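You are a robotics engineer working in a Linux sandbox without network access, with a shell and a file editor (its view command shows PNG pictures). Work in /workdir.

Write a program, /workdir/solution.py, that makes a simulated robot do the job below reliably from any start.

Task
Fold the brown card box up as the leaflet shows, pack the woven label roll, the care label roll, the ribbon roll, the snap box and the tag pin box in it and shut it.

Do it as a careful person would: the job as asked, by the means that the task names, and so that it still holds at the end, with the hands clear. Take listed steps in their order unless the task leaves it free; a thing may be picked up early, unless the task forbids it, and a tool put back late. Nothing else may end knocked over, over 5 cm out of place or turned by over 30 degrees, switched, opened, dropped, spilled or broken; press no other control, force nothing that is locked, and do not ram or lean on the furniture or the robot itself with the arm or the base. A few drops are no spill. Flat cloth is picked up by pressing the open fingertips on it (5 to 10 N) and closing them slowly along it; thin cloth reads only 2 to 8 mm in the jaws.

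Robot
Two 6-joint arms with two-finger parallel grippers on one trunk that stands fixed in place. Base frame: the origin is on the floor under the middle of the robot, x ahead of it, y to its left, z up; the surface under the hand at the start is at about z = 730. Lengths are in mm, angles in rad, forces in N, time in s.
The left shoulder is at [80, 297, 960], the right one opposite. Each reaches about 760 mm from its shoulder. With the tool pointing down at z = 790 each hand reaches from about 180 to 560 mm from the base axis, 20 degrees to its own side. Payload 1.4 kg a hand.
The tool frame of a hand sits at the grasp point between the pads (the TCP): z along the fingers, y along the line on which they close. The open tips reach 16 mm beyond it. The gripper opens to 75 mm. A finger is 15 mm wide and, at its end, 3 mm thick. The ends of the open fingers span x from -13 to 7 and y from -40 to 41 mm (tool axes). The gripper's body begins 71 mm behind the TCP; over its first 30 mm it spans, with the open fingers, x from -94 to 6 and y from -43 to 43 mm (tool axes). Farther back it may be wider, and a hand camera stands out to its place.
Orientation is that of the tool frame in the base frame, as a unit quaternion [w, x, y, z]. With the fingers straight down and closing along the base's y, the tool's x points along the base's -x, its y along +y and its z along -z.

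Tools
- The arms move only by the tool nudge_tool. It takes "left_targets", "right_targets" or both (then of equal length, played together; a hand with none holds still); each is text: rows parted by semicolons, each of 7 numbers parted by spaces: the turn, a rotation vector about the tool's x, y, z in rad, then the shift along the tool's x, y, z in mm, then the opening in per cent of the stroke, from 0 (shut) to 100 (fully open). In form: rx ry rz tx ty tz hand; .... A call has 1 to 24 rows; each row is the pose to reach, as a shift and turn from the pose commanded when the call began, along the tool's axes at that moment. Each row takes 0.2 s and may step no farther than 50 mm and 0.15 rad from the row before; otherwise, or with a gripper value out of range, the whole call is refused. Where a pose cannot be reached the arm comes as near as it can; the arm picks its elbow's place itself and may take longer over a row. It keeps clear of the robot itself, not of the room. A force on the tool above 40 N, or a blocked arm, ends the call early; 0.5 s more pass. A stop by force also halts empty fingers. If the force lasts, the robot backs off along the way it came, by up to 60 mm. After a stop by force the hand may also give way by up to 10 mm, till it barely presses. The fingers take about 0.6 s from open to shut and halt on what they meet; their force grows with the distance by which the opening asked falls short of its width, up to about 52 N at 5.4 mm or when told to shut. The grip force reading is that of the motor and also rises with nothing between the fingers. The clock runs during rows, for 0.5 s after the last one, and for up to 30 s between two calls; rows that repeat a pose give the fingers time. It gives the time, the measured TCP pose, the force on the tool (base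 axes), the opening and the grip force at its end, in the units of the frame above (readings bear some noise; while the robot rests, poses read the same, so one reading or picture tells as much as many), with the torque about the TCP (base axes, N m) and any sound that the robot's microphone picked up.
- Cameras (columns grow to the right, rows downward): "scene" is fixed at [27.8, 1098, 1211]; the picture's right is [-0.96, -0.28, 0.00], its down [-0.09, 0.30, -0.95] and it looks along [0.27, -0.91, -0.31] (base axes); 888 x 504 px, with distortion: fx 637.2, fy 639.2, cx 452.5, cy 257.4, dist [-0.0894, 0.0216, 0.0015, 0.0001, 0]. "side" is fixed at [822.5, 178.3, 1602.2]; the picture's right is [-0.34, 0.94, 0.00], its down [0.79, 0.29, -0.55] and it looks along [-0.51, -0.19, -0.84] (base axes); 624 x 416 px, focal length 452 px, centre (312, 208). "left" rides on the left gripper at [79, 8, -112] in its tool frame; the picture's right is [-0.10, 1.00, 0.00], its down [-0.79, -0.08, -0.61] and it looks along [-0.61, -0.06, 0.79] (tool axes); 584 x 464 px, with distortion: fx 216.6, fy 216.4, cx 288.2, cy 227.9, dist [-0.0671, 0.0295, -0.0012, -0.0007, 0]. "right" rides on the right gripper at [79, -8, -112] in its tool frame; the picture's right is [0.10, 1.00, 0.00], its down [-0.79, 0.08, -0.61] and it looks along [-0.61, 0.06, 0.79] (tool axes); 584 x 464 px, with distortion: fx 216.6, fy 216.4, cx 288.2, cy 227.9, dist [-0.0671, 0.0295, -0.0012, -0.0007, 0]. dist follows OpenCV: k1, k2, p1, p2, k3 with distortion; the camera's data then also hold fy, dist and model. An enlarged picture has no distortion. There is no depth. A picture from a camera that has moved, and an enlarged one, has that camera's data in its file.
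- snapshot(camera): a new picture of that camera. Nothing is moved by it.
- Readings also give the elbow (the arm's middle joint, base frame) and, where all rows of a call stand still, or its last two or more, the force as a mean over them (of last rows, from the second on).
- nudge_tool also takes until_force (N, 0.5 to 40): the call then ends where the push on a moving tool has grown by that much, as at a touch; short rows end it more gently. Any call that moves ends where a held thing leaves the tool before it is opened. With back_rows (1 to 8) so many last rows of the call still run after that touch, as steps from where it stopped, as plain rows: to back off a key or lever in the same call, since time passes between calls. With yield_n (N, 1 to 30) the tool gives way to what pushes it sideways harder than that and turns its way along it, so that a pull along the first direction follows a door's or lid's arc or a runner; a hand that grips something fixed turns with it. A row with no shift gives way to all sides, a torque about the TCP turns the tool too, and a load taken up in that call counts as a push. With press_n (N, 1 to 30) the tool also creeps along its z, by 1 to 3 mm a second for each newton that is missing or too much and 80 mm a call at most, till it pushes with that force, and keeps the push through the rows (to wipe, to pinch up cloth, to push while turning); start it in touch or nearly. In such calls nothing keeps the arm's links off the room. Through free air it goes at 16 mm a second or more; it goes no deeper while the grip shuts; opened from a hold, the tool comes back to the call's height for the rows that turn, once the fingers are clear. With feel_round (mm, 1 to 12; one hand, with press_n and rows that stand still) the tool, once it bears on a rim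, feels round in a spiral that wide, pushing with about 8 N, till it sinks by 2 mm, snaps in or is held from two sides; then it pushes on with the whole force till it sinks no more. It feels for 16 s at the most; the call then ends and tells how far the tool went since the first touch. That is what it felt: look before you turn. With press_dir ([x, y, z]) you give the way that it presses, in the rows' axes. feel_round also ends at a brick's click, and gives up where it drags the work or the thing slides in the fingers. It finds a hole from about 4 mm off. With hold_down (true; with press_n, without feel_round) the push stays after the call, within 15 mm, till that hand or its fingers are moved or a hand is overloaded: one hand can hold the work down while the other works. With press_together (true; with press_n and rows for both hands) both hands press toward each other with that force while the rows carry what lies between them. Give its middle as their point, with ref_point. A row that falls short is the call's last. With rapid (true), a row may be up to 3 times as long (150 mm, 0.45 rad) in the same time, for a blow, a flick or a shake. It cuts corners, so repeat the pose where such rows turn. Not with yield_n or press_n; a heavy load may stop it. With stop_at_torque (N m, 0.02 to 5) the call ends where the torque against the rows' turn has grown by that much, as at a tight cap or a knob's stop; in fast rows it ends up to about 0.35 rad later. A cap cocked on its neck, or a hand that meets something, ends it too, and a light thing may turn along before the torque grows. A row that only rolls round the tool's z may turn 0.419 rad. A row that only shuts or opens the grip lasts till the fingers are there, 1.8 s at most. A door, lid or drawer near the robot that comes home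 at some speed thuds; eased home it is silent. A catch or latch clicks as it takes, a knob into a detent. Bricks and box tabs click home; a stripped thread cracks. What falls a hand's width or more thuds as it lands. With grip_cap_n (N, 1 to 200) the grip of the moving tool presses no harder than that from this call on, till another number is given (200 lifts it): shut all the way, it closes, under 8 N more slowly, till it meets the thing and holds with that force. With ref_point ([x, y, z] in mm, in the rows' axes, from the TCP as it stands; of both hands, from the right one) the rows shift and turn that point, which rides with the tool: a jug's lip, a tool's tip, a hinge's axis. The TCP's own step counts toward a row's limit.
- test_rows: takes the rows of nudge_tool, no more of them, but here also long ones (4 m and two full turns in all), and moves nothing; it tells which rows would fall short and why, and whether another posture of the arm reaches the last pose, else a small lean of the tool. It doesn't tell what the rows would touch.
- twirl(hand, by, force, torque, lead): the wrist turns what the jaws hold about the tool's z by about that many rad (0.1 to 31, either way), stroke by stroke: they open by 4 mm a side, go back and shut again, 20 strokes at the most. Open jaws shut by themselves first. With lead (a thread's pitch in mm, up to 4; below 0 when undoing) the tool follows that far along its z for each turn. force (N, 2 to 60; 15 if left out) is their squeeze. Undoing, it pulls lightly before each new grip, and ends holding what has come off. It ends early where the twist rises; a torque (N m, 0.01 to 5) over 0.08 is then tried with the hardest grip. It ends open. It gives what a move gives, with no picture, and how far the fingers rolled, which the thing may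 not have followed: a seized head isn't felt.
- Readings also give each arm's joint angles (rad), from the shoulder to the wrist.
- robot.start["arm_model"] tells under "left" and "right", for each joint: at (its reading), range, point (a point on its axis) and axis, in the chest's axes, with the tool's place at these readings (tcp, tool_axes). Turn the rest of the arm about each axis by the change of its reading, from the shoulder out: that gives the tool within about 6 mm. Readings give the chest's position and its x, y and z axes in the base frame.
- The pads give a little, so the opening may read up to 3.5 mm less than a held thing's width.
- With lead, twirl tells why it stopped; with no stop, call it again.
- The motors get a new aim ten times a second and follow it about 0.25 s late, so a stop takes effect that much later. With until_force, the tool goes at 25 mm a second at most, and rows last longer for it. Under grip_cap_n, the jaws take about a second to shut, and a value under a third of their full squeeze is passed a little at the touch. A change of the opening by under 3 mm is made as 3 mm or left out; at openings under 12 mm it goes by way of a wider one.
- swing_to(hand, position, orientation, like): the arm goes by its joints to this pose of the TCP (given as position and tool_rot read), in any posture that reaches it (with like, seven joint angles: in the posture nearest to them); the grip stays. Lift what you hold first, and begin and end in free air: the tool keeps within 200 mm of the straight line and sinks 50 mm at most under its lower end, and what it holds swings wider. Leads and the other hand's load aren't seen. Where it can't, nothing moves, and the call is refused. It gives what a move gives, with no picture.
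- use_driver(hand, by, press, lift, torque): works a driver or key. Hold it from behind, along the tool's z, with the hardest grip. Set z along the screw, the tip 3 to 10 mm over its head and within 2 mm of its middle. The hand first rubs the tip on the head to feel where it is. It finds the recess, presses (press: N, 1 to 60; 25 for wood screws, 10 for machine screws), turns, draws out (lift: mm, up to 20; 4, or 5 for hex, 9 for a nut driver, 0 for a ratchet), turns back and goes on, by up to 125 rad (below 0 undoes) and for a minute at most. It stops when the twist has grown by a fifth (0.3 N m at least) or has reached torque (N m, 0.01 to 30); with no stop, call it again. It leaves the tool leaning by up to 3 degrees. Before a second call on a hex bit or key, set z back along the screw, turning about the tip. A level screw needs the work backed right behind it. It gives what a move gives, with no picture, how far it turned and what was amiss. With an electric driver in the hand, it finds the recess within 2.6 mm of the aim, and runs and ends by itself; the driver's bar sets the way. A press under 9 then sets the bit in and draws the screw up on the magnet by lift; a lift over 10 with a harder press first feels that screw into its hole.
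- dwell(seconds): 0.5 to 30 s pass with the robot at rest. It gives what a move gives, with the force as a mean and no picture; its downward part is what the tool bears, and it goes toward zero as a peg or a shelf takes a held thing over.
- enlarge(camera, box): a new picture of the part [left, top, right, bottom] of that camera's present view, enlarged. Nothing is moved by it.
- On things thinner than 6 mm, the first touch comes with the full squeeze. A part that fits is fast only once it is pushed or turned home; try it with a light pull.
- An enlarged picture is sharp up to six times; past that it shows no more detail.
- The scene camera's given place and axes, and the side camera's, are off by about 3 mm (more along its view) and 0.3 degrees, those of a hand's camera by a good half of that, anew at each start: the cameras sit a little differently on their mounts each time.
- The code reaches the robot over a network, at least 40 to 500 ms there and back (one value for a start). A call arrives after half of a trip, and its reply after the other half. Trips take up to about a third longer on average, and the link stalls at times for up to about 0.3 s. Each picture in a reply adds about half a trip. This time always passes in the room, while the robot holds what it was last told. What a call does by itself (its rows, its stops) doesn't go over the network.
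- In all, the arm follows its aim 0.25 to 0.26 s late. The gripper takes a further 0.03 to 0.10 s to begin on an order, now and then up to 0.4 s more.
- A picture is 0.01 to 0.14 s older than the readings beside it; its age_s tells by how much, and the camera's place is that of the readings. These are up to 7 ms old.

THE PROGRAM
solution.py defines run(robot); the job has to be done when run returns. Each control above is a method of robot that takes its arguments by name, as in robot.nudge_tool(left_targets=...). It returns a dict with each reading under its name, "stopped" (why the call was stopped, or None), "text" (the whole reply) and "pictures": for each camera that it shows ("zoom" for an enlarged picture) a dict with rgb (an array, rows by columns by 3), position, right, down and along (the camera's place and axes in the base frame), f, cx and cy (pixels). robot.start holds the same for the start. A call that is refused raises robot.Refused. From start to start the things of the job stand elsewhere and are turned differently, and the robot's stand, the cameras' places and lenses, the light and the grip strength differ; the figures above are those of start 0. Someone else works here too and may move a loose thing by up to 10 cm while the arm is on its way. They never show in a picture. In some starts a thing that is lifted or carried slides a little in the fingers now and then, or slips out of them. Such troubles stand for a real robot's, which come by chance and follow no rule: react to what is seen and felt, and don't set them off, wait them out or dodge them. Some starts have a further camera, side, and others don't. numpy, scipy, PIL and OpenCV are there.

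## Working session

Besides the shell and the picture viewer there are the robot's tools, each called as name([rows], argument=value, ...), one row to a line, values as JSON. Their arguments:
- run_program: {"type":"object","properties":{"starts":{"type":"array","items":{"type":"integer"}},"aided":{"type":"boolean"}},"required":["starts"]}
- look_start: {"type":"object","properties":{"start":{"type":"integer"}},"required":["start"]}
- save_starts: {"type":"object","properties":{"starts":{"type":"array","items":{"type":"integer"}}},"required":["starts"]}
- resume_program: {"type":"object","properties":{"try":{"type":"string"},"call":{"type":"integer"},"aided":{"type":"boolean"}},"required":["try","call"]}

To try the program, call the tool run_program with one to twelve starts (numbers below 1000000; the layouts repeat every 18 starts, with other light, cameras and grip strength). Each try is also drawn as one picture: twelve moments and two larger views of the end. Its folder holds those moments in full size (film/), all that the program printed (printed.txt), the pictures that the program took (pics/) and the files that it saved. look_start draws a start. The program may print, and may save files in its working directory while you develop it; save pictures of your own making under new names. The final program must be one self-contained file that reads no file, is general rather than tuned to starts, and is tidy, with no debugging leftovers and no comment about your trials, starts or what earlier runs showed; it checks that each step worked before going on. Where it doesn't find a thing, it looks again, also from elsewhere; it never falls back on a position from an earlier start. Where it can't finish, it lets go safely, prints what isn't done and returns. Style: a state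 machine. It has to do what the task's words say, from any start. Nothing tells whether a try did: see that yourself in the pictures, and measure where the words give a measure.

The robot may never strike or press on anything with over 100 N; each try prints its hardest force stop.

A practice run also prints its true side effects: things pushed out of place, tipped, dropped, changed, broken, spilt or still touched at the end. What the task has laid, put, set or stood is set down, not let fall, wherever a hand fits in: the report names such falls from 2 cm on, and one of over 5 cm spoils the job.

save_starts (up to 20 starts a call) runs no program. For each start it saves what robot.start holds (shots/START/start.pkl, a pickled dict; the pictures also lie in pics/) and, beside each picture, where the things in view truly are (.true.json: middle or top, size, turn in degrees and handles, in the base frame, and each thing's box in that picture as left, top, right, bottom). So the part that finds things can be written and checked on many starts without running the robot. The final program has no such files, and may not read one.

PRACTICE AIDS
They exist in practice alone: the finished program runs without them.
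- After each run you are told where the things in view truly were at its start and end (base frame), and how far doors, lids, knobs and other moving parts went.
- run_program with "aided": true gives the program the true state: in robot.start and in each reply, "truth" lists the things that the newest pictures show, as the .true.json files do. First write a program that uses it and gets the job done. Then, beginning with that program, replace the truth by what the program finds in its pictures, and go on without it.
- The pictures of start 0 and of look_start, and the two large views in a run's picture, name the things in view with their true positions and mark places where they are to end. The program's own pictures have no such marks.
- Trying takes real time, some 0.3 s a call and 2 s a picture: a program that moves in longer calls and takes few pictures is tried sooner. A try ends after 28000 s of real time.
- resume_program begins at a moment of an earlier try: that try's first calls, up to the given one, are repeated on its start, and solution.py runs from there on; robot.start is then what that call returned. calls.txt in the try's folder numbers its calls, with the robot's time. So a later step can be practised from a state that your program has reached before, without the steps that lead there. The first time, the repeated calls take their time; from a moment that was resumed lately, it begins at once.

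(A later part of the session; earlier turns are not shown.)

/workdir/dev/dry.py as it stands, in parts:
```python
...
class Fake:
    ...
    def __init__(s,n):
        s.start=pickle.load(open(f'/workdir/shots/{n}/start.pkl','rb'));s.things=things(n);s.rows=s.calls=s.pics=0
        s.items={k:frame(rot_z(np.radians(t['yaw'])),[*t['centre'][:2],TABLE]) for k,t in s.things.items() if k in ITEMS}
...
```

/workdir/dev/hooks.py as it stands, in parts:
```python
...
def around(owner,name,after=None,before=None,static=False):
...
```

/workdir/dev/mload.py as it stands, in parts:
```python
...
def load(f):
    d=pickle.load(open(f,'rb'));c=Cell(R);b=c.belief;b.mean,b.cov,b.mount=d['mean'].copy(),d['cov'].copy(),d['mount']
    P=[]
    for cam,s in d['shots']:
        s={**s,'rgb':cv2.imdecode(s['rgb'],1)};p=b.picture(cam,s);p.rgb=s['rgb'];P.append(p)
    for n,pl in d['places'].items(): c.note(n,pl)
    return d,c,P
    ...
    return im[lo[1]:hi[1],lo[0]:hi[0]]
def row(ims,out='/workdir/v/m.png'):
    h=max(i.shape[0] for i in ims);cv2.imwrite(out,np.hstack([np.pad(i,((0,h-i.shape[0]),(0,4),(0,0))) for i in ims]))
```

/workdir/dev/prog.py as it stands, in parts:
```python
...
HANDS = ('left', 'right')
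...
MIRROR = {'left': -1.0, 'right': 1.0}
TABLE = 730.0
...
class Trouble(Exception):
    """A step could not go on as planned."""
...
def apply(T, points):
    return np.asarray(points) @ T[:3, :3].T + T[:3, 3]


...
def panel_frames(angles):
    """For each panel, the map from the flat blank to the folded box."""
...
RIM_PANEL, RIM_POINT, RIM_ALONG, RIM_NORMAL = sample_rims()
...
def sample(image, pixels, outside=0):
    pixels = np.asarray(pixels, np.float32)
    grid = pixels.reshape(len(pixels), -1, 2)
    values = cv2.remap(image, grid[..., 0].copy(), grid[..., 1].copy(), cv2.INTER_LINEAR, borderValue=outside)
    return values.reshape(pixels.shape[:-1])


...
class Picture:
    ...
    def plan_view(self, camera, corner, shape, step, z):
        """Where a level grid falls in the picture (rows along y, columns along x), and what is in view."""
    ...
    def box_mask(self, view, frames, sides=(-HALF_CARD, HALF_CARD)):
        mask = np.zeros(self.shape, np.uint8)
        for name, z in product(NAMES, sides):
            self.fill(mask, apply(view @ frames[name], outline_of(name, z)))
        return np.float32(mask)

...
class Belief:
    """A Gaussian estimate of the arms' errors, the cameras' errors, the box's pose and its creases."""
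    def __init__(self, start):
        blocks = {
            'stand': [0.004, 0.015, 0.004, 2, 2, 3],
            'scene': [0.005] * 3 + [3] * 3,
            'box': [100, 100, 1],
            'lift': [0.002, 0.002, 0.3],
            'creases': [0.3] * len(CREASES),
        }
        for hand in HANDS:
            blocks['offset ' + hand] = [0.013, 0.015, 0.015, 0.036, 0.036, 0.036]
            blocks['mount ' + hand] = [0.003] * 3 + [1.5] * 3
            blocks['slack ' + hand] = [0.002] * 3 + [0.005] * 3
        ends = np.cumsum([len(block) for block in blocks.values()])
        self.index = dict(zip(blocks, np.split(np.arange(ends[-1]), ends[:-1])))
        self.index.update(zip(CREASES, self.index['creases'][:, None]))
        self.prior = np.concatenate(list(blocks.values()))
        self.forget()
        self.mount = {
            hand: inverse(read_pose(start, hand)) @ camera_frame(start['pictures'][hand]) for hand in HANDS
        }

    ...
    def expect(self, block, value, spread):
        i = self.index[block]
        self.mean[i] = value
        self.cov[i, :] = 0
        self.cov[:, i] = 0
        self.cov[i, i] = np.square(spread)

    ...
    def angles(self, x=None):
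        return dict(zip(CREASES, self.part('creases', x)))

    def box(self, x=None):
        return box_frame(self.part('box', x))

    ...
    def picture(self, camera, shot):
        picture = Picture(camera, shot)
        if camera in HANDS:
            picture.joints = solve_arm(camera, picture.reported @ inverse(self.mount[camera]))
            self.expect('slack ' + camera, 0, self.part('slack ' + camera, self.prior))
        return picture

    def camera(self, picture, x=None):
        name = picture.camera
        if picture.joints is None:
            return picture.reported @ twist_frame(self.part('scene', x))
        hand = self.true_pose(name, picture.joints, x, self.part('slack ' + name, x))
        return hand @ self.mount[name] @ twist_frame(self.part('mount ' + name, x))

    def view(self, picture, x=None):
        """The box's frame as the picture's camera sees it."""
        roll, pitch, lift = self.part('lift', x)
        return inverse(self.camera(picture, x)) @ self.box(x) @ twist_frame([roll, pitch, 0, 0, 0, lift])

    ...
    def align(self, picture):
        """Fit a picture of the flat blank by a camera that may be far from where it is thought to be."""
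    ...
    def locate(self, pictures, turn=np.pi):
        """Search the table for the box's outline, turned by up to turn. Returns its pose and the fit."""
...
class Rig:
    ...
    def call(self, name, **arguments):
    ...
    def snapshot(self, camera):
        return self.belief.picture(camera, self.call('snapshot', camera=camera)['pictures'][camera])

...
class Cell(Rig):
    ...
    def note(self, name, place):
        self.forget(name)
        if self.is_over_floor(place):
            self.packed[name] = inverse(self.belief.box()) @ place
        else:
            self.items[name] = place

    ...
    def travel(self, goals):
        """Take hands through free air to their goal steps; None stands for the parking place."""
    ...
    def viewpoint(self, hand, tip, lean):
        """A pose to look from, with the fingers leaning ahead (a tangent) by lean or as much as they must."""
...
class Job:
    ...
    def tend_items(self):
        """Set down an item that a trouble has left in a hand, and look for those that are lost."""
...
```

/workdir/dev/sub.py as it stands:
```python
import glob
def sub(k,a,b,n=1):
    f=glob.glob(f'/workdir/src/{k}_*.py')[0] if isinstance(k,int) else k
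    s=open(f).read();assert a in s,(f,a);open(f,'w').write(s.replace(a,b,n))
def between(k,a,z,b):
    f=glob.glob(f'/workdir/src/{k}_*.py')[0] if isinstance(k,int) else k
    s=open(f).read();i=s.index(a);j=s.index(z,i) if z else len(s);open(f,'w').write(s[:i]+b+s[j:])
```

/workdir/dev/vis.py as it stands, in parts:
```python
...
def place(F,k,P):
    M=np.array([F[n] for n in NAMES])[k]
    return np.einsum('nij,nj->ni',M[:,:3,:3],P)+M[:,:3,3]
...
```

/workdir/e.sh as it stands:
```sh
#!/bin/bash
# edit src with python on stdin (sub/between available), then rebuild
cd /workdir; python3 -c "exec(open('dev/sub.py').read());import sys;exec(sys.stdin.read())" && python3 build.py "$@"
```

```bash
cd /workdir/dev; cat > edge2.py <<'EOF'
from mload import *
rows=[]
for n in map(int,sys.argv[1:]):
    S=pickle.load(open(f'/workdir/shots/{n}/start.pkl','rb'));b=Belief(S);I=[]
    for cam in('scene','left','right'):
        p=b.picture(cam,S['pictures'][cam]);px,seen=p.plan_view(b.camera(p),(100,-600),(400,100),3,TABLE)
        im=cv2.remap(S['pictures'][cam]['rgb'],*np.float32(px).transpose(2,0,1).copy(),cv2.INTER_LINEAR)[...,::-1].copy()
        I.append(im)
    im=np.hstack(I);cv2.putText(im,str(n),(0,14),0,.5,(0,255,255));rows.append(np.pad(im,((0,4),(0,6),(0,0)),constant_values=255))
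cv2.imwrite('/workdir/v/m.png',np.vstack([np.hstack(rows[i:i+5]) for i in range(0,len(rows),5)]))
EOF
python3 edge2.py 2 3 7 8 9 10 12 14 15 16
```

```text
(no output)
```

View /workdir/v/m.png

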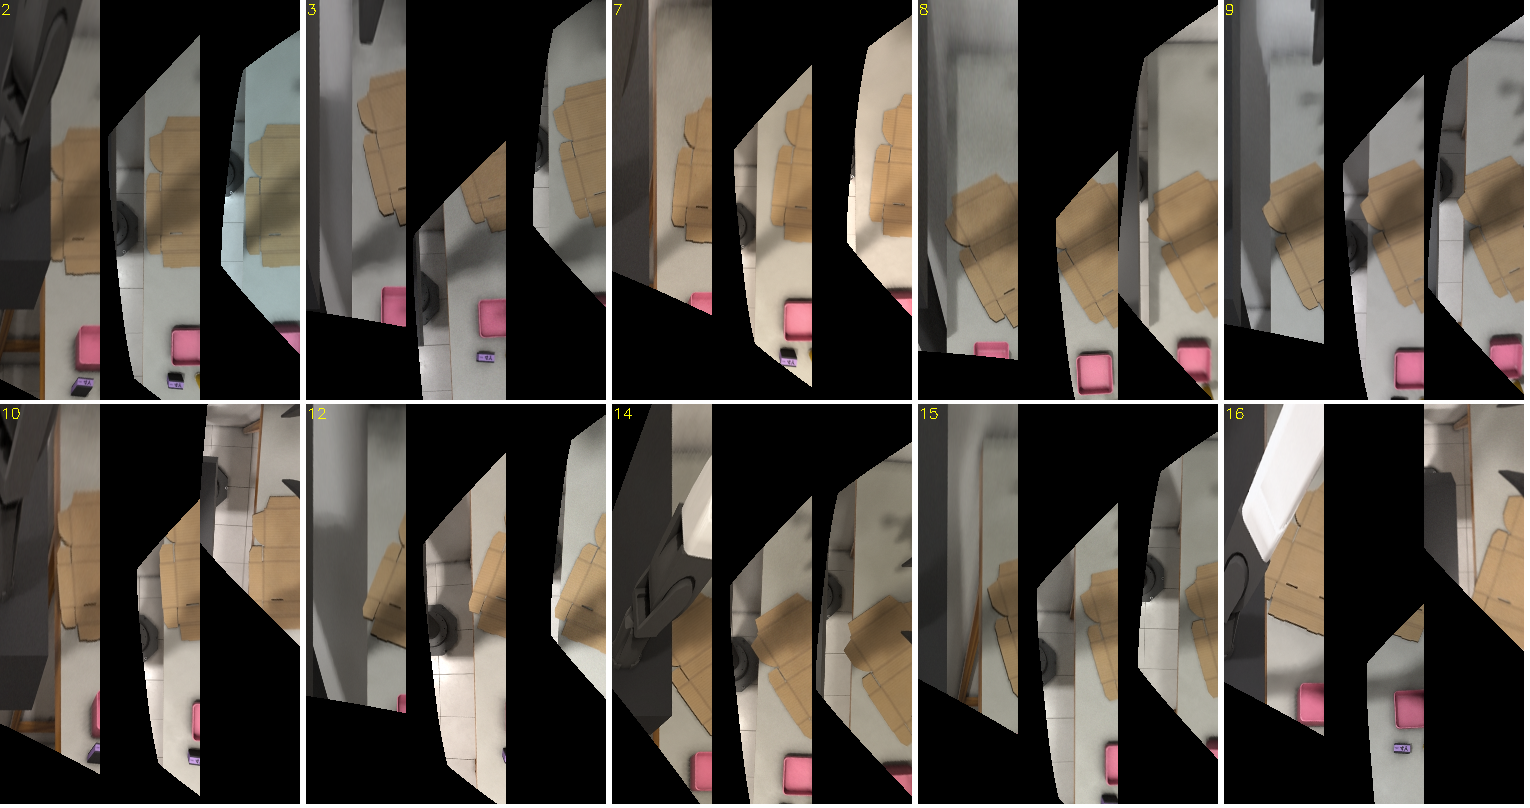

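```bash
cd /workdir; ./e.sh <<'EOF'
sub(3,'def colour_map(','''def find_table_edge(belief,picture):
    """The x of the table's near edge: the farthest long line across the view. None if there is none."""
    corner,step=np.array([130,-540]),2;pixels,seen=picture.plan_view(belief.camera(picture),corner,(540,120),step,TABLE)
    card=picture.box_mask(belief.view(picture),panel_frames(belief.angles()))
    clear=cv2.erode(sample(picture.free*(1-card),pixels),np.ones((1,7),np.uint8))>0.9
    slope=cv2.blur(cv2.Sobel(sample(picture.light,pixels),-1,1,0,scale=1/8),(1,9))
    on_line=cv2.dilate(np.abs(slope),np.ones((1,5),np.uint8))>0.012
    share=(on_line&clear).sum(0)/np.maximum(clear.sum(0),120);lines=np.flatnonzero(share>0.6)
    return corner[0]+step*(lines[-1]-2) if len(lines) else None
def colour_map(''')
EOF
cd dev; cat > edge3.py <<'EOF'
from mload import *
from multiprocessing import Pool
cv2.setNumThreads(1)
def one(n):
    S=pickle.load(open(f'/workdir/shots/{n}/start.pkl','rb'));b=Belief(S);P=[b.picture(cam,S['pictures'][cam]) for cam in('scene','left','right')]
    b.expect('box',b.locate(P)[0],[25,25,.1]);ok=[b.align(p) for p in P]
    return n,ok,[find_table_edge(b,p) for p in P],round(apply(b.box(),RIM_POINT)[:,0].min())
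for r in Pool(2).map(one,[k for n in range(18) for k in(n,n+18)]): print(*r)
EOF
python3 edge3.py
```

```text
3259 lines; long: [1087, 1215, 2689, 2981]
0 [True, True, True] [np.int64(230), np.int64(232), np.int64(232)] 125
18 [True, True, True] [np.int64(232), np.int64(232), np.int64(232)] 123
1 [True, True, True] [np.int64(226), np.int64(224), np.int64(228)] 204
19 [True, True, True] [np.int64(228), np.int64(190), np.int64(230)] 206
2 [True, True, True] [np.int64(242), np.int64(242), np.int64(244)] 245
20 [True, True, True] [np.int64(244), np.int64(240), np.int64(244)] 244
3 [True, True, True] [np.int64(242), np.int64(316), np.int64(242)] 254
21 [True, True, True] [np.int64(242), np.int64(242), np.int64(242)] 254
4 [True, True, True] [np.int64(240), None, np.int64(238)] 236
22 [True, True, True] [np.int64(238), np.int64(240), np.int64(236)] 235
5 [True, True, True] [None, np.int64(232), np.int64(228)] 150
23 [True, True, True] [np.int64(224), np.int64(226), np.int64(224)] 146
6 [True, True, True] [None, np.int64(234), np.int64(234)] 113
24 [True, True, True] [None, np.int64(334), None] 113
7 [True, True, True] [np.int64(238), np.int64(238), np.int64(238)] 279
25 [True, True, True] [None, np.int64(240), np.int64(240)] 282
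8 [True, True, True] [np.int64(224), None, np.int64(224)] 181
26 [True, True, True] [np.int64(224), np.int64(226), np.int64(226)] 183
9 [True, True, True] [np.int64(244), np.int64(240), np.int64(242)] 215
27 [True, True, True] [np.int64(244), None, np.int64(244)] 216
10 [True, True, True] [np.int64(284), np.int64(284), np.int64(282)] 266
28 [True, True, True] [np.int64(346), np.int64(284), np.int64(286)] 269
11 [True, True, True] [np.int64(226), np.int64(224), np.int64(226)] 200
29 [True, True, True] [np.int64(184), np.int64(220), np.int64(222)] 195
12 [True, True, True] [np.int64(292), np.int64(286), np.int64(292)] 274
30 [True, True, True] [np.int64(294), np.int64(288), np.int64(296)] 277
13 [False, True, True] [None, np.int64(324), None] 104
31 [True, True, True] [np.int64(222), np.int64(226), np.int64(220)] 105
14 [True, True, True] [None, np.int64(240), np.int64(240)] 214
32 [True, True, True] [np.int64(336), np.int64(242), np.int64(240)] 214
15 [True, True, True] [np.int64(292), np.int64(292), np.int64(292)] 305
33 [True, True, True] [None, np.int64(292), np.int64(292)] 305
16 [True, True, True] [None, None, np.int64(242)] 215
34 [True, True, True] [np.int64(242), np.int64(240), np.int64(242)] 217
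17 [True, True, True] [np.int64(224), np.int64(218), np.int64(224)] 124
35 [True, True, True] [np.int64(226), np.int64(230), np.int64(228)] 127
```

```bash
cd /workdir/dev; cat > edge4.py <<'EOF'
from mload import *
from multiprocessing import Pool
cv2.setNumThreads(1)
E=[232,226,243,242,238,228,234,238,224,243,284,225,290,222,240,292,242,224]
def find(belief,picture,thr,need,minn):
    corner,step=np.array([130,-540]),2;pixels,seen=picture.plan_view(belief.camera(picture),corner,(540,120),step,TABLE)
    card=picture.box_mask(belief.view(picture),panel_frames(belief.angles()))
    clear=cv2.erode(sample(picture.free*(1-card),pixels),np.ones((1,7),np.uint8))>0.9
    slope=cv2.blur(cv2.Sobel(sample(picture.light,pixels),-1,1,0,scale=1/8),(1,9))
    slope-=cv2.blur(slope,(11,1))
    on_line=cv2.dilate(np.abs(slope),np.ones((1,5),np.uint8))>thr
    share=(on_line&clear).sum(0)/np.maximum(clear.sum(0),minn);lines=np.flatnonzero(share>need)
    return corner[0]+step*(lines[-1]-2) if len(lines) else np.nan
V=list(product((.008,.012,.018,.025),(.5,.65),(100,150)))
def one(n):
    S=pickle.load(open(f'/workdir/shots/{n}/start.pkl','rb'));b=Belief(S);P=[b.picture(cam,S['pictures'][cam]) for cam in('scene','left','right')]
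    b.expect('box',b.locate(P)[0],[25,25,.1]);ok=[b.align(p) for p in P]
    return[[find(b,p,*v)-E[n%18] for p in P] for v in V]
R=np.array(Pool(2).map(one,range(36)))
for i,v in enumerate(V):
    r=R[:,i];print(v,'none',np.isnan(r).sum(0),'high',(r>15).sum(0),'low',(r<-12).sum(0),'bias %.1f'%np.nanmedian(r),'all none',np.isnan(r).all(1).sum())
EOF
python3 edge4.py
```

```text
(0.008, 0.5, 100) none [1 0 2] high [ 7 11  0] low [0 0 0] bias 8.0 all none 0
(0.008, 0.5, 150) none [1 0 2] high [7 7 0] low [0 0 0] bias 8.0 all none 0
(0.008, 0.65, 100) none [4 2 2] high [4 2 0] low [2 0 1] bias 8.0 all none 0
(0.008, 0.65, 150) none [5 3 2] high [4 0 0] low [1 1 1] bias 8.0 all none 0
(0.012, 0.5, 100) none [3 0 2] high [4 6 0] low [1 0 0] bias 8.0 all none 0
(0.012, 0.5, 150) none [3 1 2] high [4 2 0] low [1 0 0] bias 8.0 all none 0
(0.012, 0.65, 100) none [5 2 2] high [4 2 0] low [2 0 2] bias 6.0 all none 0
(0.012, 0.65, 150) none [6 3 2] high [4 0 0] low [1 1 2] bias 6.0 all none 0
(0.018, 0.5, 100) none [3 0 2] high [4 5 0] low [1 0 0] bias 6.0 all none 0
(0.018, 0.5, 150) none [3 1 2] high [4 2 0] low [1 1 0] bias 6.0 all none 0
(0.018, 0.65, 100) none [6 3 2] high [3 1 0] low [2 2 2] bias 2.0 all none 0
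(0.018, 0.65, 150) none [7 6 3] high [3 0 0] low [1 2 1] bias 2.5 all none 0
(0.025, 0.5, 100) none [4 0 2] high [3 4 0] low [2 0 0] bias 4.0 all none 0
(0.025, 0.5, 150) none [4 1 2] high [3 2 0] low [2 1 0] bias 4.0 all none 0
(0.025, 0.65, 100) none [7 3 4] high [2 1 0] low [3 2 0] bias 0.0 all none 1
(0.025, 0.65, 150) none [8 6 5] high [2 0 0] low [2 3 0] bias 0.0 all none 1
```

```bash
cd /workdir; ./e.sh <<'EOF'
sub(3,"np.maximum(clear.sum(0),120);lines=np.flatnonzero(share>0.6)","np.maximum(clear.sum(0),150);lines=np.flatnonzero(share>0.65)")
sub(8,"""        blank=apply(belief.box(),RIM_POINT)
        self.tend_items();items=np.array([place[:2,3] for place in cell.items.values()])
        cell.near_edge=blank[:,0].min()+25;cell.far_bound""","""        cell.travel(dict.fromkeys(HANDS));cell.call('dwell',seconds=0.5);pictures=pictures[1:]+[cell.snapshot(hand) for hand in HANDS]
        edges=[edge for picture in pictures if(edge:=find_table_edge(belief,picture))]
        if not edges: raise Trouble("the table's edge was not seen")
        cell.near_edge=np.median(edges);blank=apply(belief.box(),RIM_POINT)
        self.tend_items();items=np.array([place[:2,3] for place in cell.items.values()])
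        cell.far_bound""")
sub(8,"'near side':(400,150,25,4)","'near side':(400,172,25,4)")
sub(8,"'near wing':(395,97,105,15)","'near wing':(395,108,105,15)")
sub(8,"if -13*leeway<x<(12+18*near)*leeway and","if -13*(1 if near else leeway)<x<(12+18*near)*leeway and")
EOF
grep -n "near_edge" src/* dev/*.py | grep -v prog.py | cut -c1-220; cat dev/hooks.py | cut -c1-220; sed -n 1,28p dev/dry.py | cut -c1-220
```

```text
3265 lines; long: [1087, 1215, 2689, 2981]
src/5_cell.py:36:        self.near_edge=250.0;self.far_bound=800.0;self.right_bound=-560.0;self.left_bound=450.0
src/5_cell.py:93:            choices=[(leaning(hand,tip,out,MIRROR[hand]*side,roll),cost+8*out+8*abs(side)+abs(roll)) for(tip,cost),out,side,roll in product(tips,(0,0.25,0.5),sides,(-1.3,-0.65,0,0.65,1.3)) if tip[0]>self
src/6_folding.py:41:            spots=[spot for spot in spots if min(apply(box_frame(pose),[*spot,0])[0] for pose in(start,end))>cell.near_edge+10]
src/7_packing.py:60:    x,y=np.meshgrid(np.arange(cell.far_bound-42,max(300,cell.near_edge+60),-12),np.arange(cell.right_bound+65,cell.left_bound-50,12))
src/8_job.py:37:        cell=self.cell;least_x,from_edge,y,turn=STAGES[stage];x=max(least_x,cell.near_edge+from_edge)
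src/8_job.py:90:        cell.near_edge=np.median(edges);blank=apply(belief.box(),RIM_POINT)
dev/6_old_ctx12.py:41:            spots=[spot for spot in spots if min(apply(box_frame(pose),[*spot,0])[0] for pose in(start,end))>cell.near_edge+10]
dev/dry.py:38:        flush();print(f'== {n}: calls {F.calls} rows {F.rows:.0f} pics {F.pics} cpu {time.time()-t:.0f} edge {j.cell.near_edge:.0f}')
dev/off.py:6:    for k in 'commanded heading adrift near_edge far_bound right_bound left_bound items packed variety reply'.split(): setattr(c,k,d[k])
dev/scan.py:29:    j=fresh(4);c=j.cell;c.near_edge=200;c.far_bound=700;c.left_bound=260;c.right_bound=-430;row=[];names=[]
dev/tail.py:74:KEYS='commanded heading adrift near_edge far_bound right_bound left_bound items packed variety'.split()
# logging hooks shared by the dry run and by dev builds (exec'd in the program's namespace)
import time as _time
np.set_printoptions(precision=1,suppress=True,linewidth=200)
def short(v):
    if isinstance(v,(float,np.floating)): return '%.3g'%v
    if isinstance(v,np.ndarray): return '['+' '.join('%.0f'%x for x in v[:3,3])+' z %.1f %.1f]'%tuple(v[:2,2]) if v.shape==(4,4) else 'R' if v.shape==(3,3) else str(v)
    if isinstance(v,(tuple,list)): return '('+','.join(map(short,v[:5]))+')'
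    return str(v)
LINE=[]
def note(*a): LINE.append(' '.join(map(short,a)))
def flush():
    if LINE: print(' '.join(LINE));LINE.clear()
def logged(name):
    f=globals()[name]
    def g(cell,*a,**k):
        flush();note('>',name,*[x for x in a if not isinstance(x,list)][:2]);r=f(cell,*a,**k)
        if isinstance(r,(bool,np.bool_,list)): note('=',r)
        return r
    globals()[name]=g
for _n in'slide_box tow_box prise bend fold_ear set_panel lift_front roll_front seat_front lift_back pick_up set_down search'.split(): logged(_n)
def around(owner,name,after=None,before=None,static=False):
    f=globals()[name] if owner is None else getattr(owner,name)
    def g(*a,**k):
        if before: before(*a)
        r=f(*a,**k)
        if after: after(r,*a)
        return r
    if owner is None: globals()[name]=g
    else: setattr(owner,name,staticmethod(g) if static else g)
SLACKS=[]
def _opt(o): SLACKS.append(o.slack);note(o.hand[0].upper(),'s%.0f'%o.slack,o.choice)
around(Cell,'best',lambda r,*a:_opt(r),static=True)
around(Cell,'team',lambda r,*a:(_opt(r[0]),_opt(r[1]),SLACKS.append(r[2]-20),note('gap%.0f'%r[2])),static=True)
around(None,'plan_hold',lambda r,*a:(flush(),note('hold',a[1],'spot' if len(a)>2 else 'slot',r[0] and r[0][1:],'s%.0f'%r[1])))
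around(None,'carry_way',lambda r,c,h,*a:note('way n%d zmax%.0f s%.0f'%(len(r),max(s.pose[2,3] for s in r)-753,c.rate(h.hand,r,c.obstacles())[0]),'to',a[1]))
around(Lid,'take_up',before=lambda s,sh:(flush(),note('> lid',sh)))
around(Cell,'withdraw',before=lambda s:(flush(),note('> withdraw')))
_travel=Cell.travel;_gap=Cell.route_gap
def travel(s,goals):
    G=[];s.route_gap=lambda *a:(G.append(_gap(s,*a)),G[-1])[1]
    try: _travel(s,goals)
    finally: del s.route_gap
    if max(G)<6: note('ROUTE%.0f'%max(G))
Cell.travel=travel
"""python3 dev/dry.py N...: kinematic dry run of dev/prog.py with perfect sight"""
import sys,pickle,json,glob,traceback,time
exec(compile(open('/workdir/dev/prog.py').read(),'/workdir/dev/prog.py','exec'));exec(open('/workdir/dev/hooks.py').read())
def things(n):
    return{t['name']:t for f in sorted(glob.glob(f'/workdir/shots/{n}/pics/*.true.json')) for t in json.load(open(f))['things']}
class Fake:
    class Refused(Exception): pass
    def __init__(s,n):
        s.start=pickle.load(open(f'/workdir/shots/{n}/start.pkl','rb'));s.things=things(n);s.rows=s.calls=s.pics=0
        s.items={k:frame(rot_z(np.radians(t['yaw'])),[*t['centre'][:2],TABLE]) for k,t in s.things.items() if k in ITEMS}
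def call(s,name,**a):
    f=s.robot;f.calls+=1;r=dict(s.reply,stopped=None,text='')
    for h in HANDS:
        if h+'_targets' in a: f.rows+=a[h+'_targets'].count(';')/(1+(OTHER[h]+'_targets' in a))+1
        q=s.wanted[h].q;T=forward(h,q);w=s.wanted[h].width
        r.update({h+'_position':T[:3,3],h+'_tool_rot':np.roll(Rotation.from_matrix(T[:3,:3]).as_quat(),1),h+'_joint angles':np.insert(q,2,0),h+'_gripper_width':w or 58})
    if a.get('grip_cap_n')==55: s.clicks=2
    s.reply=r;return r
Rig.call=call
class P:
    joints=None;camera='scene';reported=frame(p=[400,0,1000])
def snapshot(s,c): s.robot.pics+=1;p=P();p.camera=c;return p
Rig.snapshot=snapshot
Belief.fit=Belief.align=lambda *a,**k:1
Belief.locate=lambda s,*a:(np.r_[F.things['brown card box']['centre'][:2],np.radians(F.things['brown card box']['yaw'])],1)
Cell.measure=lambda *a:True
is_held=lambda *a:True
def spot_items(cell,p,names,*a): return{n:(1.3,F.items[n]) for n in names}
```

```bash
cd /workdir; sed -i "s/^is_held=lambda \*a:True/is_held=lambda *a:True\nfind_table_edge=lambda *a:[232,226,243,242,238,228,234,238,224,243,284,225,290,222,240,292,242,224][F.n%18]/; s/s.start=pickle.load(open(f'\/workdir\/shots\/{n}\/start.pkl','rb'));/s.n=n;&/" dev/dry.py
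cat >> dev/tail.py <<'EOF'
around(None,'find_table_edge',lambda r,*a:note('edge',r))
EOF
./e.sh <<'EOF'
sub(7,"""        goals={hand:cell.viewpoint(hand,[x,-MIRROR[hand]*sideways,height],lean) for hand in HANDS}
""","""        x,sideways=[x,sideways]+cell.variety*cell.random.uniform(-3,3,2)
        goals={hand:cell.viewpoint(hand,[x,-MIRROR[hand]*sideways,height],lean) for hand in HANDS}
""")
EOF
cd dev; (python3 dry.py 13 15 > /tmp/d1.txt &  python3 dry.py 14 17 > /tmp/d2.txt; wait); grep -h -E "==|GIVEUP|Error|ROUTE|^[a-z]+: | s-[0-9]" /tmp/d1.txt /tmp/d2.txt | cut -c1-200; cd ..; python3 build.py dev calls=1100
```

```text
3266 lines; long: [1087, 1215, 2690, 2982]
> roll_front L s-5 (0,0,1,0) R s21 ([376 -35 746 z 0.0 0.6],11.1) gap28
hold ribbon roll slot (right,37,1.83) s-4
hold snap box slot (right,37,0) s-9
hold tag pin box slot (left,42,3.14) s-12
== 13: calls 522 rows 3285 pics 129 cpu 41 edge 222
hold snap box slot (left,37,3.14) s-9
hold tag pin box slot (left,42,0) s-12
== 15: calls 481 rows 3070 pics 123 cpu 36 edge 292
hold care label roll slot (right,47,3.4) s-2
hold snap box slot (left,31,0) s-7
hold tag pin box slot (left,31,0) s-7
== 14: calls 480 rows 3062 pics 123 cpu 38 edge 240
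hold snap box slot (left,37,1.57) s-3
== 17: calls 479 rows 3022 pics 123 cpu 40 edge 224
3399 lines; long: [1087, 1215, 2690, 2982]
```

run_program(starts=[9,1,3,5,8,10], aided=true)

```text
start 9: the program ran to its end; ended at 1325 s after 742 calls; force stops 0; side effects: none; picture: runs/105_start9/film.png
truly, at the start (base frame, mm): brown card box middle [417.0, 162.0, 731.0], turned 155.0 degrees; woven label roll middle [667.0, -96.0, 739.0], turned -137.0 degrees; brown card box inside top [416.0, 160.0, 733.0], turned 155.0 degrees; care label roll middle [659.0, 0.0, 740.0], turned 82.0 degrees; ribbon roll middle [518.0, -154.0, 738.0], turned 57.0 degrees; snap box middle [638.0, 89.0, 740.0], turned 14.0 degrees; tag pin box middle [667.0, 269.0, 740.0], turned 68.0 degrees; brown card box lid flap middle [309.0, -67.0, 731.0], turned to 0.0 degrees (shut 90.0, open 0.0); brown card box lid middle [343.0, 5.0, 731.0], turned to -0.0 degrees (shut 90.0, open 0.0); brown card box right lid wing middle [244.0, 49.0, 731.0], turned to 0.0 degrees (shut 90.0, open 0.0); brown card box right side middle [309.0, 212.0, 731.0], turned to 0.0 degrees (shut 90.0, open 0.0); brown card box right front ear middle [348.0, 295.0, 731.0], turned to -0.0 degrees (shut 90.0, open 0.0); brown card box back wall middle [379.0, 81.0, 731.0], turned to -0.0 degrees (shut 90.0, open 0.0); brown card box right back ear middle [272.0, 132.0, 731.0], turned to 0.0 degrees (shut 90.0, open 0.0); brown card box left lid wing middle [440.0, -44.0, 731.0], turned to 0.0 degrees (shut 90.0, open 0.0); brown card box front wall middle [455.0, 242.0, 731.0], turned to -0.0 degrees (shut 90.0, open 0.0)
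truly, at the end (base frame, mm): brown card box middle [382.0, 33.0, 731.0], turned -177.0 degrees; woven label roll middle [386.0, 8.0, 742.0], turned -118.0 degrees; brown card box inside top [382.0, 31.0, 733.0], turned -177.0 degrees; care label roll middle [326.0, 6.0, 743.0], turned 23.0 degrees; ribbon roll middle [438.0, 6.0, 741.0], turned -59.0 degrees; snap box middle [342.0, 57.0, 743.0], turned -177.0 degrees; tag pin box middle [417.0, 64.0, 743.0], turned 3.0 degrees; small square tray middle [370.0, 510.0, 741.0], turned -90.0 degrees; brown card box wall top middle [379.0, 96.0, 777.0], turned to 80.7 degrees (shut 90.0, open 0.0); brown card box right front ear middle [311.0, 92.0, 754.0], turned to 89.6 degrees (shut 90.0, open 0.0); brown card box front wall middle [378.0, 100.0, 754.0], turned to 89.4 degrees (shut 90.0, open 0.0); brown card box inner wall middle [379.0, 93.0, 756.0], turned to 98.3 degrees (shut 90.0, open 0.0); brown card box lid flap middle [379.0, 88.0, 752.0], turned to 84.0 degrees (shut 90.0, open 0.0); brown card box left front ear middle [447.0, 100.0, 754.0], turned to 89.6 degrees (shut 90.0, open 0.0); brown card box right back ear middle [315.0, -34.0, 754.0], turned to 90.1 degrees (shut 90.0, open 0.0); brown card box right side middle [286.0, 27.0, 754.0], turned to 89.8 degrees (shut 90.0, open 0.0)
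truly, parts that move: brown card box lid flap turns from 90 (shut) to 0 (open) degrees: 0 at the start, 0 to 120.4 on the way, 84 at the end; brown card box lid turns from 90 (shut) to 0 (open) degrees: -0 at the start, -2.9 to 95.6 on the way, 95.6 at the end; brown card box right lid wing turns from 90 (shut) to 0 (open) degrees: 0 at the start, 0 to 172 on the way, 89.1 at the end; brown card box right side turns from 90 (shut) to 0 (open) degrees: 0 at the start, 0 to 161.4 on the way, 89.8 at the end; brown card box right front ear turns from 90 (shut) to 0 (open) degrees: -0 at the start, -78.9 to 165.9 on the way, 89.6 at the end; brown card box back wall turns from 90 (shut) to 0 (open) degrees: -0 at the start, -5.2 to 90.7 on the way, 87.4 at the end; brown card box right back ear turns from 90 (shut) to 0 (open) degrees: 0 at the start, -78.8 to 171.7 on the way, 90.1 at the end; brown card box left lid wing turns from 90 (shut) to 0 (open) degrees: 0 at the start, 0 to 172 on the way, 96.3 at the end

start 1: the program ran to its end; ended at 1487 s after 736 calls; force stops 0; side effects: none; picture: runs/105_start1/film.png
truly, at the start (base frame, mm): brown card box middle [360.0, 204.0, 731.0], turned 172.0 degrees; woven label roll middle [483.0, -118.0, 739.0], turned -84.0 degrees; brown card box inside top [359.0, 202.0, 733.0], turned 172.0 degrees; care label roll middle [565.0, -11.0, 740.0], turned 88.0 degrees; ribbon roll middle [514.0, 71.0, 738.0], turned -3.0 degrees; snap box middle [567.0, 251.0, 740.0], turned -143.0 degrees; tag pin box middle [640.0, 373.0, 740.0], turned 1.0 degrees; brown card box lid flap middle [323.0, -46.0, 731.0], turned to 0.0 degrees (shut 90.0, open 0.0); brown card box right lid wing middle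 [226.0, 46.0, 731.0], turned to 0.0 degrees (shut 90.0, open 0.0); brown card box lid middle [334.0, 32.0, 731.0], turned to -0.0 degrees (shut 90.0, open 0.0); brown card box right front ear middle [255.0, 312.0, 731.0], turned to -0.0 degrees (shut 90.0, open 0.0); brown card box right side middle [242.0, 221.0, 731.0], turned to 0.0 degrees (shut 90.0, open 0.0); brown card box front wall middle [373.0, 292.0, 731.0], turned to -0.0 degrees (shut 90.0, open 0.0); brown card box wall top middle [377.0, 318.0, 731.0], turned to -0.0 degrees (shut 90.0, open 0.0); brown card box inner wall middle [380.0, 343.0, 731.0], turned to 0.0 degrees (shut 90.0, open 0.0); brown card box right back ear middle [229.0, 133.0, 731.0], turned to 0.0 degrees (shut 90.0, open 0.0)
truly, at the end (base frame, mm): brown card box middle [387.0, 28.0, 731.0], turned -176.0 degrees; brown card box inside top [387.0, 27.0, 733.0], turned -176.0 degrees; care label roll middle [385.0, -4.0, 743.0], turned 78.0 degrees; ribbon roll middle [437.0, 10.0, 741.0], turned 1.0 degrees; snap box middle [344.0, 54.0, 743.0], turned -177.0 degrees; tag pin box middle [419.0, 61.0, 743.0], turned 4.0 degrees; small square tray middle [320.0, 510.0, 741.0], turned -90.0 degrees; brown card box wall top middle [383.0, 92.0, 777.0], turned to 85.9 degrees (shut 90.0, open 0.0); brown card box right front ear middle [315.0, 87.0, 754.0], turned to 89.6 degrees (shut 90.0, open 0.0); brown card box front wall middle [383.0, 95.0, 754.0], turned to 89.4 degrees (shut 90.0, open 0.0); brown card box inner wall middle [383.0, 88.0, 755.0], turned to 93.2 degrees (shut 90.0, open 0.0); brown card box lid flap middle [383.0, 83.0, 752.0], turned to 83.9 degrees (shut 90.0, open 0.0); brown card box left front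 ear middle [451.0, 96.0, 754.0], turned to 89.6 degrees (shut 90.0, open 0.0); brown card box right back ear middle [321.0, -40.0, 754.0], turned to 89.7 degrees (shut 90.0, open 0.0); thread reel middle [365.0, 620.0, 757.0], turned 90.0 degrees; spare label bundle middle [285.0, 622.0, 742.0], turned -84.0 degrees
truly, parts that move: brown card box lid flap turns from 90 (shut) to 0 (open) degrees: 0 at the start, 0 to 107.5 on the way, 83.9 at the end; brown card box right lid wing turns from 90 (shut) to 0 (open) degrees: 0 at the start, 0 to 172 on the way, 89.8 at the end; brown card box lid turns from 90 (shut) to 0 (open) degrees: -0 at the start, -2.3 to 95.6 on the way, 95.6 at the end; brown card box right front ear turns from 90 (shut) to 0 (open) degrees: -0 at the start, -78.2 to 164.5 on the way, 89.6 at the end; brown card box right side turns from 90 (shut) to 0 (open) degrees: 0 at the start, 0 to 160.9 on the way, 89 at the end; brown card box front wall turns from 90 (shut) to 0 (open) degrees: -0 at the start, -0.3 to 91.2 on the way, 89.4 at the end; brown card box wall top turns from 90 (shut) to 0 (open) degrees: -0 at the start, -0.1 to 97.4 on the way, 85.9 at the end; brown card box inner wall turns from 90 (shut) to 0 (open) degrees: 0 at the start, 0 to 105.5 on the way, 93.2 at the end

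start 3: the program ran to its end; ended at 1386 s after 776 calls; force stops 1, the hardest at 40 N; side effects: none; picture: runs/105_start3/film.png
truly, at the start (base frame, mm): brown card box middle [426.0, -85.0, 731.0], turned 166.0 degrees; woven label roll middle [621.0, -258.0, 739.0], turned 13.0 degrees; brown card box inside top [426.0, -86.0, 733.0], turned 166.0 degrees; care label roll middle [639.0, -140.0, 740.0], turned 100.0 degrees; ribbon roll middle [678.0, 53.0, 738.0], turned -177.0 degrees; snap box middle [488.0, 138.0, 740.0], turned -102.0 degrees; tag pin box middle [638.0, -40.0, 740.0], turned -68.0 degrees; brown card box right lid wing middle [278.0, -229.0, 731.0], turned to 0.0 degrees (shut 90.0, open 0.0); brown card box lid middle [384.0, -253.0, 731.0], turned to -0.0 degrees (shut 90.0, open 0.0); brown card box right back ear middle [289.0, -142.0, 731.0], turned to 0.0 degrees (shut 90.0, open 0.0); brown card box back wall middle [405.0, -171.0, 731.0], turned to -0.0 degrees (shut 90.0, open 0.0); brown card box lid flap middle [365.0, -330.0, 731.0], turned to 0.0 degrees (shut 90.0, open 0.0); brown card box right side middle [311.0, -56.0, 731.0], turned to 0.0 degrees (shut 90.0, open 0.0); spare label bundle middle [335.0, 472.0, 742.0], turned -84.0 degrees; brown card box left lid wing middle [489.0, -282.0, 731.0], turned to 0.0 degrees (shut 90.0, open 0.0); thread reel middle [415.0, 470.0, 757.0], turned 90.0 degrees
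truly, at the end (base frame, mm): brown card box middle [373.0, 23.0, 731.0], turned -180.0 degrees; woven label roll middle [369.0, -5.0, 742.0], turned 44.0 degrees; brown card box inside top [373.0, 21.0, 733.0], turned -180.0 degrees; care label roll middle [431.0, -8.0, 743.0], turned 56.0 degrees; ribbon roll middle [315.0, -3.0, 741.0], turned -56.0 degrees; snap box middle [333.0, 51.0, 743.0], turned -178.0 degrees; tag pin box middle [408.0, 48.0, 743.0], turned 1.0 degrees; small square tray middle [370.0, 360.0, 741.0], turned -90.0 degrees; spare label bundle middle [335.0, 472.0, 742.0], turned -84.0 degrees; thread reel middle [415.0, 470.0, 757.0], turned 90.0 degrees; brown card box wall top middle [373.0, 86.0, 777.0], turned to 86.5 degrees (shut 90.0, open 0.0); brown card box right front ear middle [305.0, 86.0, 754.0], turned to 89.6 degrees (shut 90.0, open 0.0); brown card box front wall middle [373.0, 90.0, 754.0], turned to 89.4 degrees (shut 90.0, open 0.0); brown card box inner wall middle [373.0, 82.0, 755.0], turned to 92.5 degrees (shut 90.0, open 0.0); brown card box lid flap middle [373.0, 78.0, 752.0], turned to 84.1 degrees (shut 90.0, open 0.0); brown card box left front ear middle [441.0, 87.0, 754.0], turned to 89.6 degrees (shut 90.0, open 0.0)
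truly, parts that move: brown card box right lid wing turns from 90 (shut) to 0 (open) degrees: 0 at the start, 0 to 172 on the way, 89.7 at the end; brown card box lid turns from 90 (shut) to 0 (open) degrees: -0 at the start, -1.3 to 95.5 on the way, 95.5 at the end; brown card box right back ear turns from 90 (shut) to 0 (open) degrees: 0 at the start, -78.8 to 172 on the way, 89.5 at the end; brown card box back wall turns from 90 (shut) to 0 (open) degrees: -0 at the start, -0.5 to 90.7 on the way, 87.4 at the end; brown card box lid flap turns from 90 (shut) to 0 (open) degrees: 0 at the start, 0 to 122.6 on the way, 84.1 at the end; brown card box right side turns from 90 (shut) to 0 (open) degrees: 0 at the start, 0 to 161.3 on the way, 90.4 at the end; brown card box left lid wing turns from 90 (shut) to 0 (open) degrees: 0 at the start, 0 to 172 on the way, 96.3 at the end; brown card box wall top turns from 90 (shut) to 0 (open) degrees: -0 at the start, -0.2 to 98.2 on the way, 86.5 at the end

start 5: the program ran to its end; ended at 1129 s after 729 calls; force stops 0; side effects: trim satin was dropped, not set down; care label roll was let fall 6 cm into its place; picture: runs/105_start5/film.png
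truly, at the start (base frame, mm): brown card box middle [327.0, 156.0, 731.0], turned 165.0 degrees; woven label roll middle [448.0, -174.0, 739.0], turned -93.0 degrees; brown card box inside top [327.0, 154.0, 733.0], turned 165.0 degrees; care label roll middle [504.0, -13.0, 740.0], turned 75.0 degrees; ribbon roll middle [549.0, 77.0, 738.0], turned 100.0 degrees; snap box middle [524.0, 168.0, 740.0], turned 53.0 degrees; tag pin box middle [537.0, 280.0, 740.0], turned 174.0 degrees; brown card box lid flap middle [263.0, -89.0, 731.0], turned to 0.0 degrees (shut 90.0, open 0.0); brown card box lid middle [283.0, -12.0, 731.0], turned to -0.0 degrees (shut 90.0, open 0.0); brown card box left lid wing middle [387.0, -42.0, 731.0], turned to 0.0 degrees (shut 90.0, open 0.0); brown card box right lid wing middle [177.0, 13.0, 731.0], turned to 0.0 degrees (shut 90.0, open 0.0); brown card box back wall middle [304.0, 70.0, 731.0], turned to -0.0 degrees (shut 90.0, open 0.0); brown card box left back ear middle [420.0, 40.0, 731.0], turned to 0.0 degrees (shut 90.0, open 0.0); brown card box right back ear middle [189.0, 100.0, 731.0], turned to 0.0 degrees (shut 90.0, open 0.0); brown card box front wall middle [350.0, 242.0, 731.0], turned to -0.0 degrees (shut 90.0, open 0.0); brown card box wall top middle [356.0, 267.0, 731.0], turned to -0.0 degrees (shut 90.0, open 0.0)
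truly, at the end (base frame, mm): brown card box middle [238.0, -12.0, 731.0], turned -96.0 degrees; woven label roll middle [272.0, -78.0, 742.0], turned 20.0 degrees; brown card box inside top [240.0, -12.0, 733.0], turned -96.0 degrees; care label roll middle [475.0, -12.0, 740.0], turned 164.0 degrees; ribbon roll middle [562.0, -250.0, 738.0], turned 69.0 degrees; snap box middle [388.0, -313.0, 740.0], turned -1.0 degrees; tag pin box middle [537.0, 280.0, 740.0], turned 174.0 degrees; brown card box right lid wing middle [375.0, -120.0, 807.0], turned to 89.6 degrees (shut 90.0, open 0.0); small square tray middle [270.0, 510.0, 741.0], turned -90.0 degrees; brown card box right side middle [227.0, -108.0, 754.0], turned to 89.1 degrees (shut 90.0, open 0.0); brown card box right back ear middle [295.0, -91.0, 754.0], turned to 84.2 degrees (shut 90.0, open 0.0); brown card box left side middle [249.0, 84.0, 754.0], turned to 89.0 degrees (shut 90.0, open 0.0); brown card box left lid wing middle [395.0, 61.0, 806.0], turned to 97.0 degrees (shut 90.0, open 0.0); brown card box lid flap middle [444.0, -35.0, 843.0], turned to 54.5 degrees (shut 90.0, open 0.0); brown card box right front ear middle [167.0, -73.0, 754.0], turned to 89.6 degrees (shut 90.0, open 0.0); brown card box left back ear middle [309.0, 52.0, 754.0], turned to 88.5 degrees (shut 90.0, open 0.0)
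truly, parts that move: brown card box lid flap turns from 90 (shut) to 0 (open) degrees: 0 at the start, 0 to 122.6 on the way, 54.5 at the end; brown card box lid turns from 90 (shut) to 0 (open) degrees: -0 at the start, -5.1 to 12.9 on the way, -1.3 at the end; brown card box left lid wing turns from 90 (shut) to 0 (open) degrees: 0 at the start, 0 to 172 on the way, 97 at the end; brown card box right lid wing turns from 90 (shut) to 0 (open) degrees: 0 at the start, 0 to 172 on the way, 89.6 at the end; brown card box back wall turns from 90 (shut) to 0 (open) degrees: -0 at the start, -1.4 to 57.3 on the way, 34.7 at the end; brown card box left back ear turns from 90 (shut) to 0 (open) degrees: 0 at the start, -9 to 164.8 on the way, 88.5 at the end; brown card box right back ear turns from 90 (shut) to 0 (open) degrees: 0 at the start, -78.9 to 172 on the way, 84.2 at the end; brown card box front wall turns from 90 (shut) to 0 (open) degrees: -0 at the start, -0.1 to 90.7 on the way, 89.3 at the end

start 8: the program ran to its end; ended at 1571 s after 770 calls; force stops 0; side effects: none; picture: runs/105_start8/film.png
truly, at the start (base frame, mm): brown card box middle [393.0, 201.0, 731.0], turned 152.0 degrees; woven label roll middle [548.0, -100.0, 739.0], turned -9.0 degrees; brown card box inside top [392.0, 200.0, 733.0], turned 152.0 degrees; care label roll middle [549.0, 33.0, 740.0], turned 64.0 degrees; ribbon roll middle [640.0, 119.0, 738.0], turned -74.0 degrees; snap box middle [622.0, 363.0, 740.0], turned -149.0 degrees; tag pin box middle [557.0, 140.0, 740.0], turned 65.0 degrees; brown card box right front ear middle [330.0, 337.0, 731.0], turned to -0.0 degrees (shut 90.0, open 0.0); brown card box front wall middle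 [434.0, 280.0, 731.0], turned to -0.0 degrees (shut 90.0, open 0.0); brown card box wall top middle [446.0, 303.0, 731.0], turned to -0.0 degrees (shut 90.0, open 0.0); brown card box inner wall middle [458.0, 326.0, 731.0], turned to 0.0 degrees (shut 90.0, open 0.0); brown card box right side middle [287.0, 256.0, 731.0], turned to 0.0 degrees (shut 90.0, open 0.0); brown card box lid flap middle [276.0, -23.0, 731.0], turned to 0.0 degrees (shut 90.0, open 0.0); small square tray middle [320.0, 510.0, 741.0], turned -90.0 degrees; brown card box right back ear middle [246.0, 177.0, 731.0], turned to 0.0 degrees (shut 90.0, open 0.0); brown card box left front ear middle [541.0, 227.0, 731.0], turned to -0.0 degrees (shut 90.0, open 0.0)
truly, at the end (base frame, mm): brown card box middle [377.0, 27.0, 731.0], turned -177.0 degrees; woven label roll middle [322.0, 1.0, 742.0], turned -6.0 degrees; brown card box inside top [377.0, 26.0, 733.0], turned -177.0 degrees; care label roll middle [376.0, -3.0, 743.0], turned 53.0 degrees; ribbon roll middle [435.0, 4.0, 741.0], turned -102.0 degrees; snap box middle [336.0, 58.0, 743.0], turned -177.0 degrees; tag pin box middle [414.0, 59.0, 743.0], turned 3.0 degrees; small square tray middle [320.0, 510.0, 741.0], turned -90.0 degrees; brown card box wall top middle [374.0, 91.0, 777.0], turned to 84.4 degrees (shut 90.0, open 0.0); brown card box right front ear middle [306.0, 87.0, 754.0], turned to 89.6 degrees (shut 90.0, open 0.0); brown card box front wall middle [374.0, 94.0, 754.0], turned to 89.4 degrees (shut 90.0, open 0.0); brown card box inner wall middle [374.0, 87.0, 755.0], turned to 95.1 degrees (shut 90.0, open 0.0); brown card box lid flap middle [374.0, 83.0, 752.0], turned to 83.4 degrees (shut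 90.0, open 0.0); brown card box left front ear middle [442.0, 94.0, 754.0], turned to 89.6 degrees (shut 90.0, open 0.0); brown card box right back ear middle [310.0, -40.0, 754.0], turned to 89.4 degrees (shut 90.0, open 0.0); thread reel middle [365.0, 620.0, 757.0], turned 90.0 degrees
truly, parts that move: brown card box right front ear turns from 90 (shut) to 0 (open) degrees: -0 at the start, -34.2 to 167.5 on the way, 89.6 at the end; brown card box front wall turns from 90 (shut) to 0 (open) degrees: -0 at the start, -0.5 to 91.1 on the way, 89.4 at the end; brown card box wall top turns from 90 (shut) to 0 (open) degrees: -0 at the start, -0.1 to 96.9 on the way, 84.4 at the end; brown card box inner wall turns from 90 (shut) to 0 (open) degrees: 0 at the start, -1.2 to 111.7 on the way, 95.1 at the end; brown card box right side turns from 90 (shut) to 0 (open) degrees: 0 at the start, 0 to 151.1 on the way, 90.2 at the end; brown card box lid flap turns from 90 (shut) to 0 (open) degrees: 0 at the start, 0 to 105.8 on the way, 83.4 at the end; brown card box right back ear turns from 90 (shut) to 0 (open) degrees: 0 at the start, -34.6 to 171.8 on the way, 89.4 at the end; brown card box left front ear turns from 90 (shut) to 0 (open) degrees: -0 at the start, -27.7 to 160.1 on the way, 89.6 at the end

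start 10: the program ran to its end; ended at 1229 s after 756 calls; force stops 0; side effects: none; picture: runs/105_start10/film.png
truly, at the start (base frame, mm): brown card box middle [418.0, -44.0, 731.0], turned 176.0 degrees; woven label roll middle [628.0, -319.0, 739.0], turned -4.0 degrees; brown card box inside top [418.0, -46.0, 733.0], turned 176.0 degrees; care label roll middle [598.0, -217.0, 740.0], turned 139.0 degrees; ribbon roll middle [644.0, 24.0, 738.0], turned -57.0 degrees; snap box middle [565.0, 168.0, 740.0], turned 119.0 degrees; tag pin box middle [660.0, 167.0, 740.0], turned 49.0 degrees; brown card box inner wall middle [428.0, 96.0, 731.0], turned to 0.0 degrees (shut 90.0, open 0.0); brown card box wall top middle [426.0, 71.0, 731.0], turned to -0.0 degrees (shut 90.0, open 0.0); brown card box right front ear middle [306.0, 56.0, 731.0], turned to -0.0 degrees (shut 90.0, open 0.0); brown card box front wall middle [424.0, 45.0, 731.0], turned to -0.0 degrees (shut 90.0, open 0.0); small square tray middle [420.0, 360.0, 741.0], turned -90.0 degrees; brown card box right side middle [299.0, -35.0, 731.0], turned to 0.0 degrees (shut 90.0, open 0.0); brown card box lid flap middle [399.0, -296.0, 731.0], turned to 0.0 degrees (shut 90.0, open 0.0); brown card box left front ear middle [543.0, 38.0, 731.0], turned to -0.0 degrees (shut 90.0, open 0.0); brown card box right lid wing middle [296.0, -212.0, 731.0], turned to 0.0 degrees (shut 90.0, open 0.0)
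truly, at the end (base frame, mm): brown card box middle [382.0, 23.0, 731.0], turned -171.0 degrees; woven label roll middle [384.0, -6.0, 742.0], turned 35.0 degrees; brown card box inside top [382.0, 22.0, 733.0], turned -171.0 degrees; care label roll middle [330.0, -15.0, 743.0], turned 117.0 degrees; ribbon roll middle [438.0, 8.0, 741.0], turned -65.0 degrees; snap box middle [341.0, 46.0, 743.0], turned 8.0 degrees; tag pin box middle [660.0, 167.0, 740.0], turned 49.0 degrees; brown card box lid flap middle [412.0, -178.0, 845.0], turned to 59.1 degrees (shut 90.0, open 0.0); brown card box right lid wing middle [313.0, -136.0, 807.0], turned to 89.5 degrees (shut 90.0, open 0.0); small square tray middle [420.0, 360.0, 741.0], turned -90.0 degrees; spare label bundle middle [385.0, 472.0, 742.0], turned -84.0 degrees; brown card box lid middle [405.0, -129.0, 792.0], turned to -0.7 degrees (shut 90.0, open 0.0); thread reel middle [465.0, 470.0, 757.0], turned 90.0 degrees; brown card box wall top middle [373.0, 86.0, 777.0], turned to 87.4 degrees (shut 90.0, open 0.0); brown card box front wall middle [372.0, 89.0, 754.0], turned to 89.4 degrees (shut 90.0, open 0.0); brown card box right front ear middle [306.0, 76.0, 754.0], turned to 89.6 degrees (shut 90.0, open 0.0)
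truly, parts that move: brown card box inner wall turns from 90 (shut) to 0 (open) degrees: 0 at the start, -1.5 to 111.5 on the way, 91.7 at the end; brown card box wall top turns from 90 (shut) to 0 (open) degrees: -0 at the start, -0.4 to 99.1 on the way, 87.4 at the end; brown card box right front ear turns from 90 (shut) to 0 (open) degrees: -0 at the start, -27.1 to 161.9 on the way, 89.6 at the end; brown card box front wall turns from 90 (shut) to 0 (open) degrees: -0 at the start, -0.5 to 93.1 on the way, 89.4 at the end; brown card box right side turns from 90 (shut) to 0 (open) degrees: 0 at the start, 0 to 149.1 on the way, 90.8 at the end; brown card box lid flap turns from 90 (shut) to 0 (open) degrees: 0 at the start, 0 to 118.3 on the way, 59.1 at the end; brown card box left front ear turns from 90 (shut) to 0 (open) degrees: -0 at the start, -27.6 to 158.9 on the way, 89.6 at the end; brown card box right lid wing turns from 90 (shut) to 0 (open) degrees: 0 at the start, 0 to 172 on the way, 89.5 at the end
```

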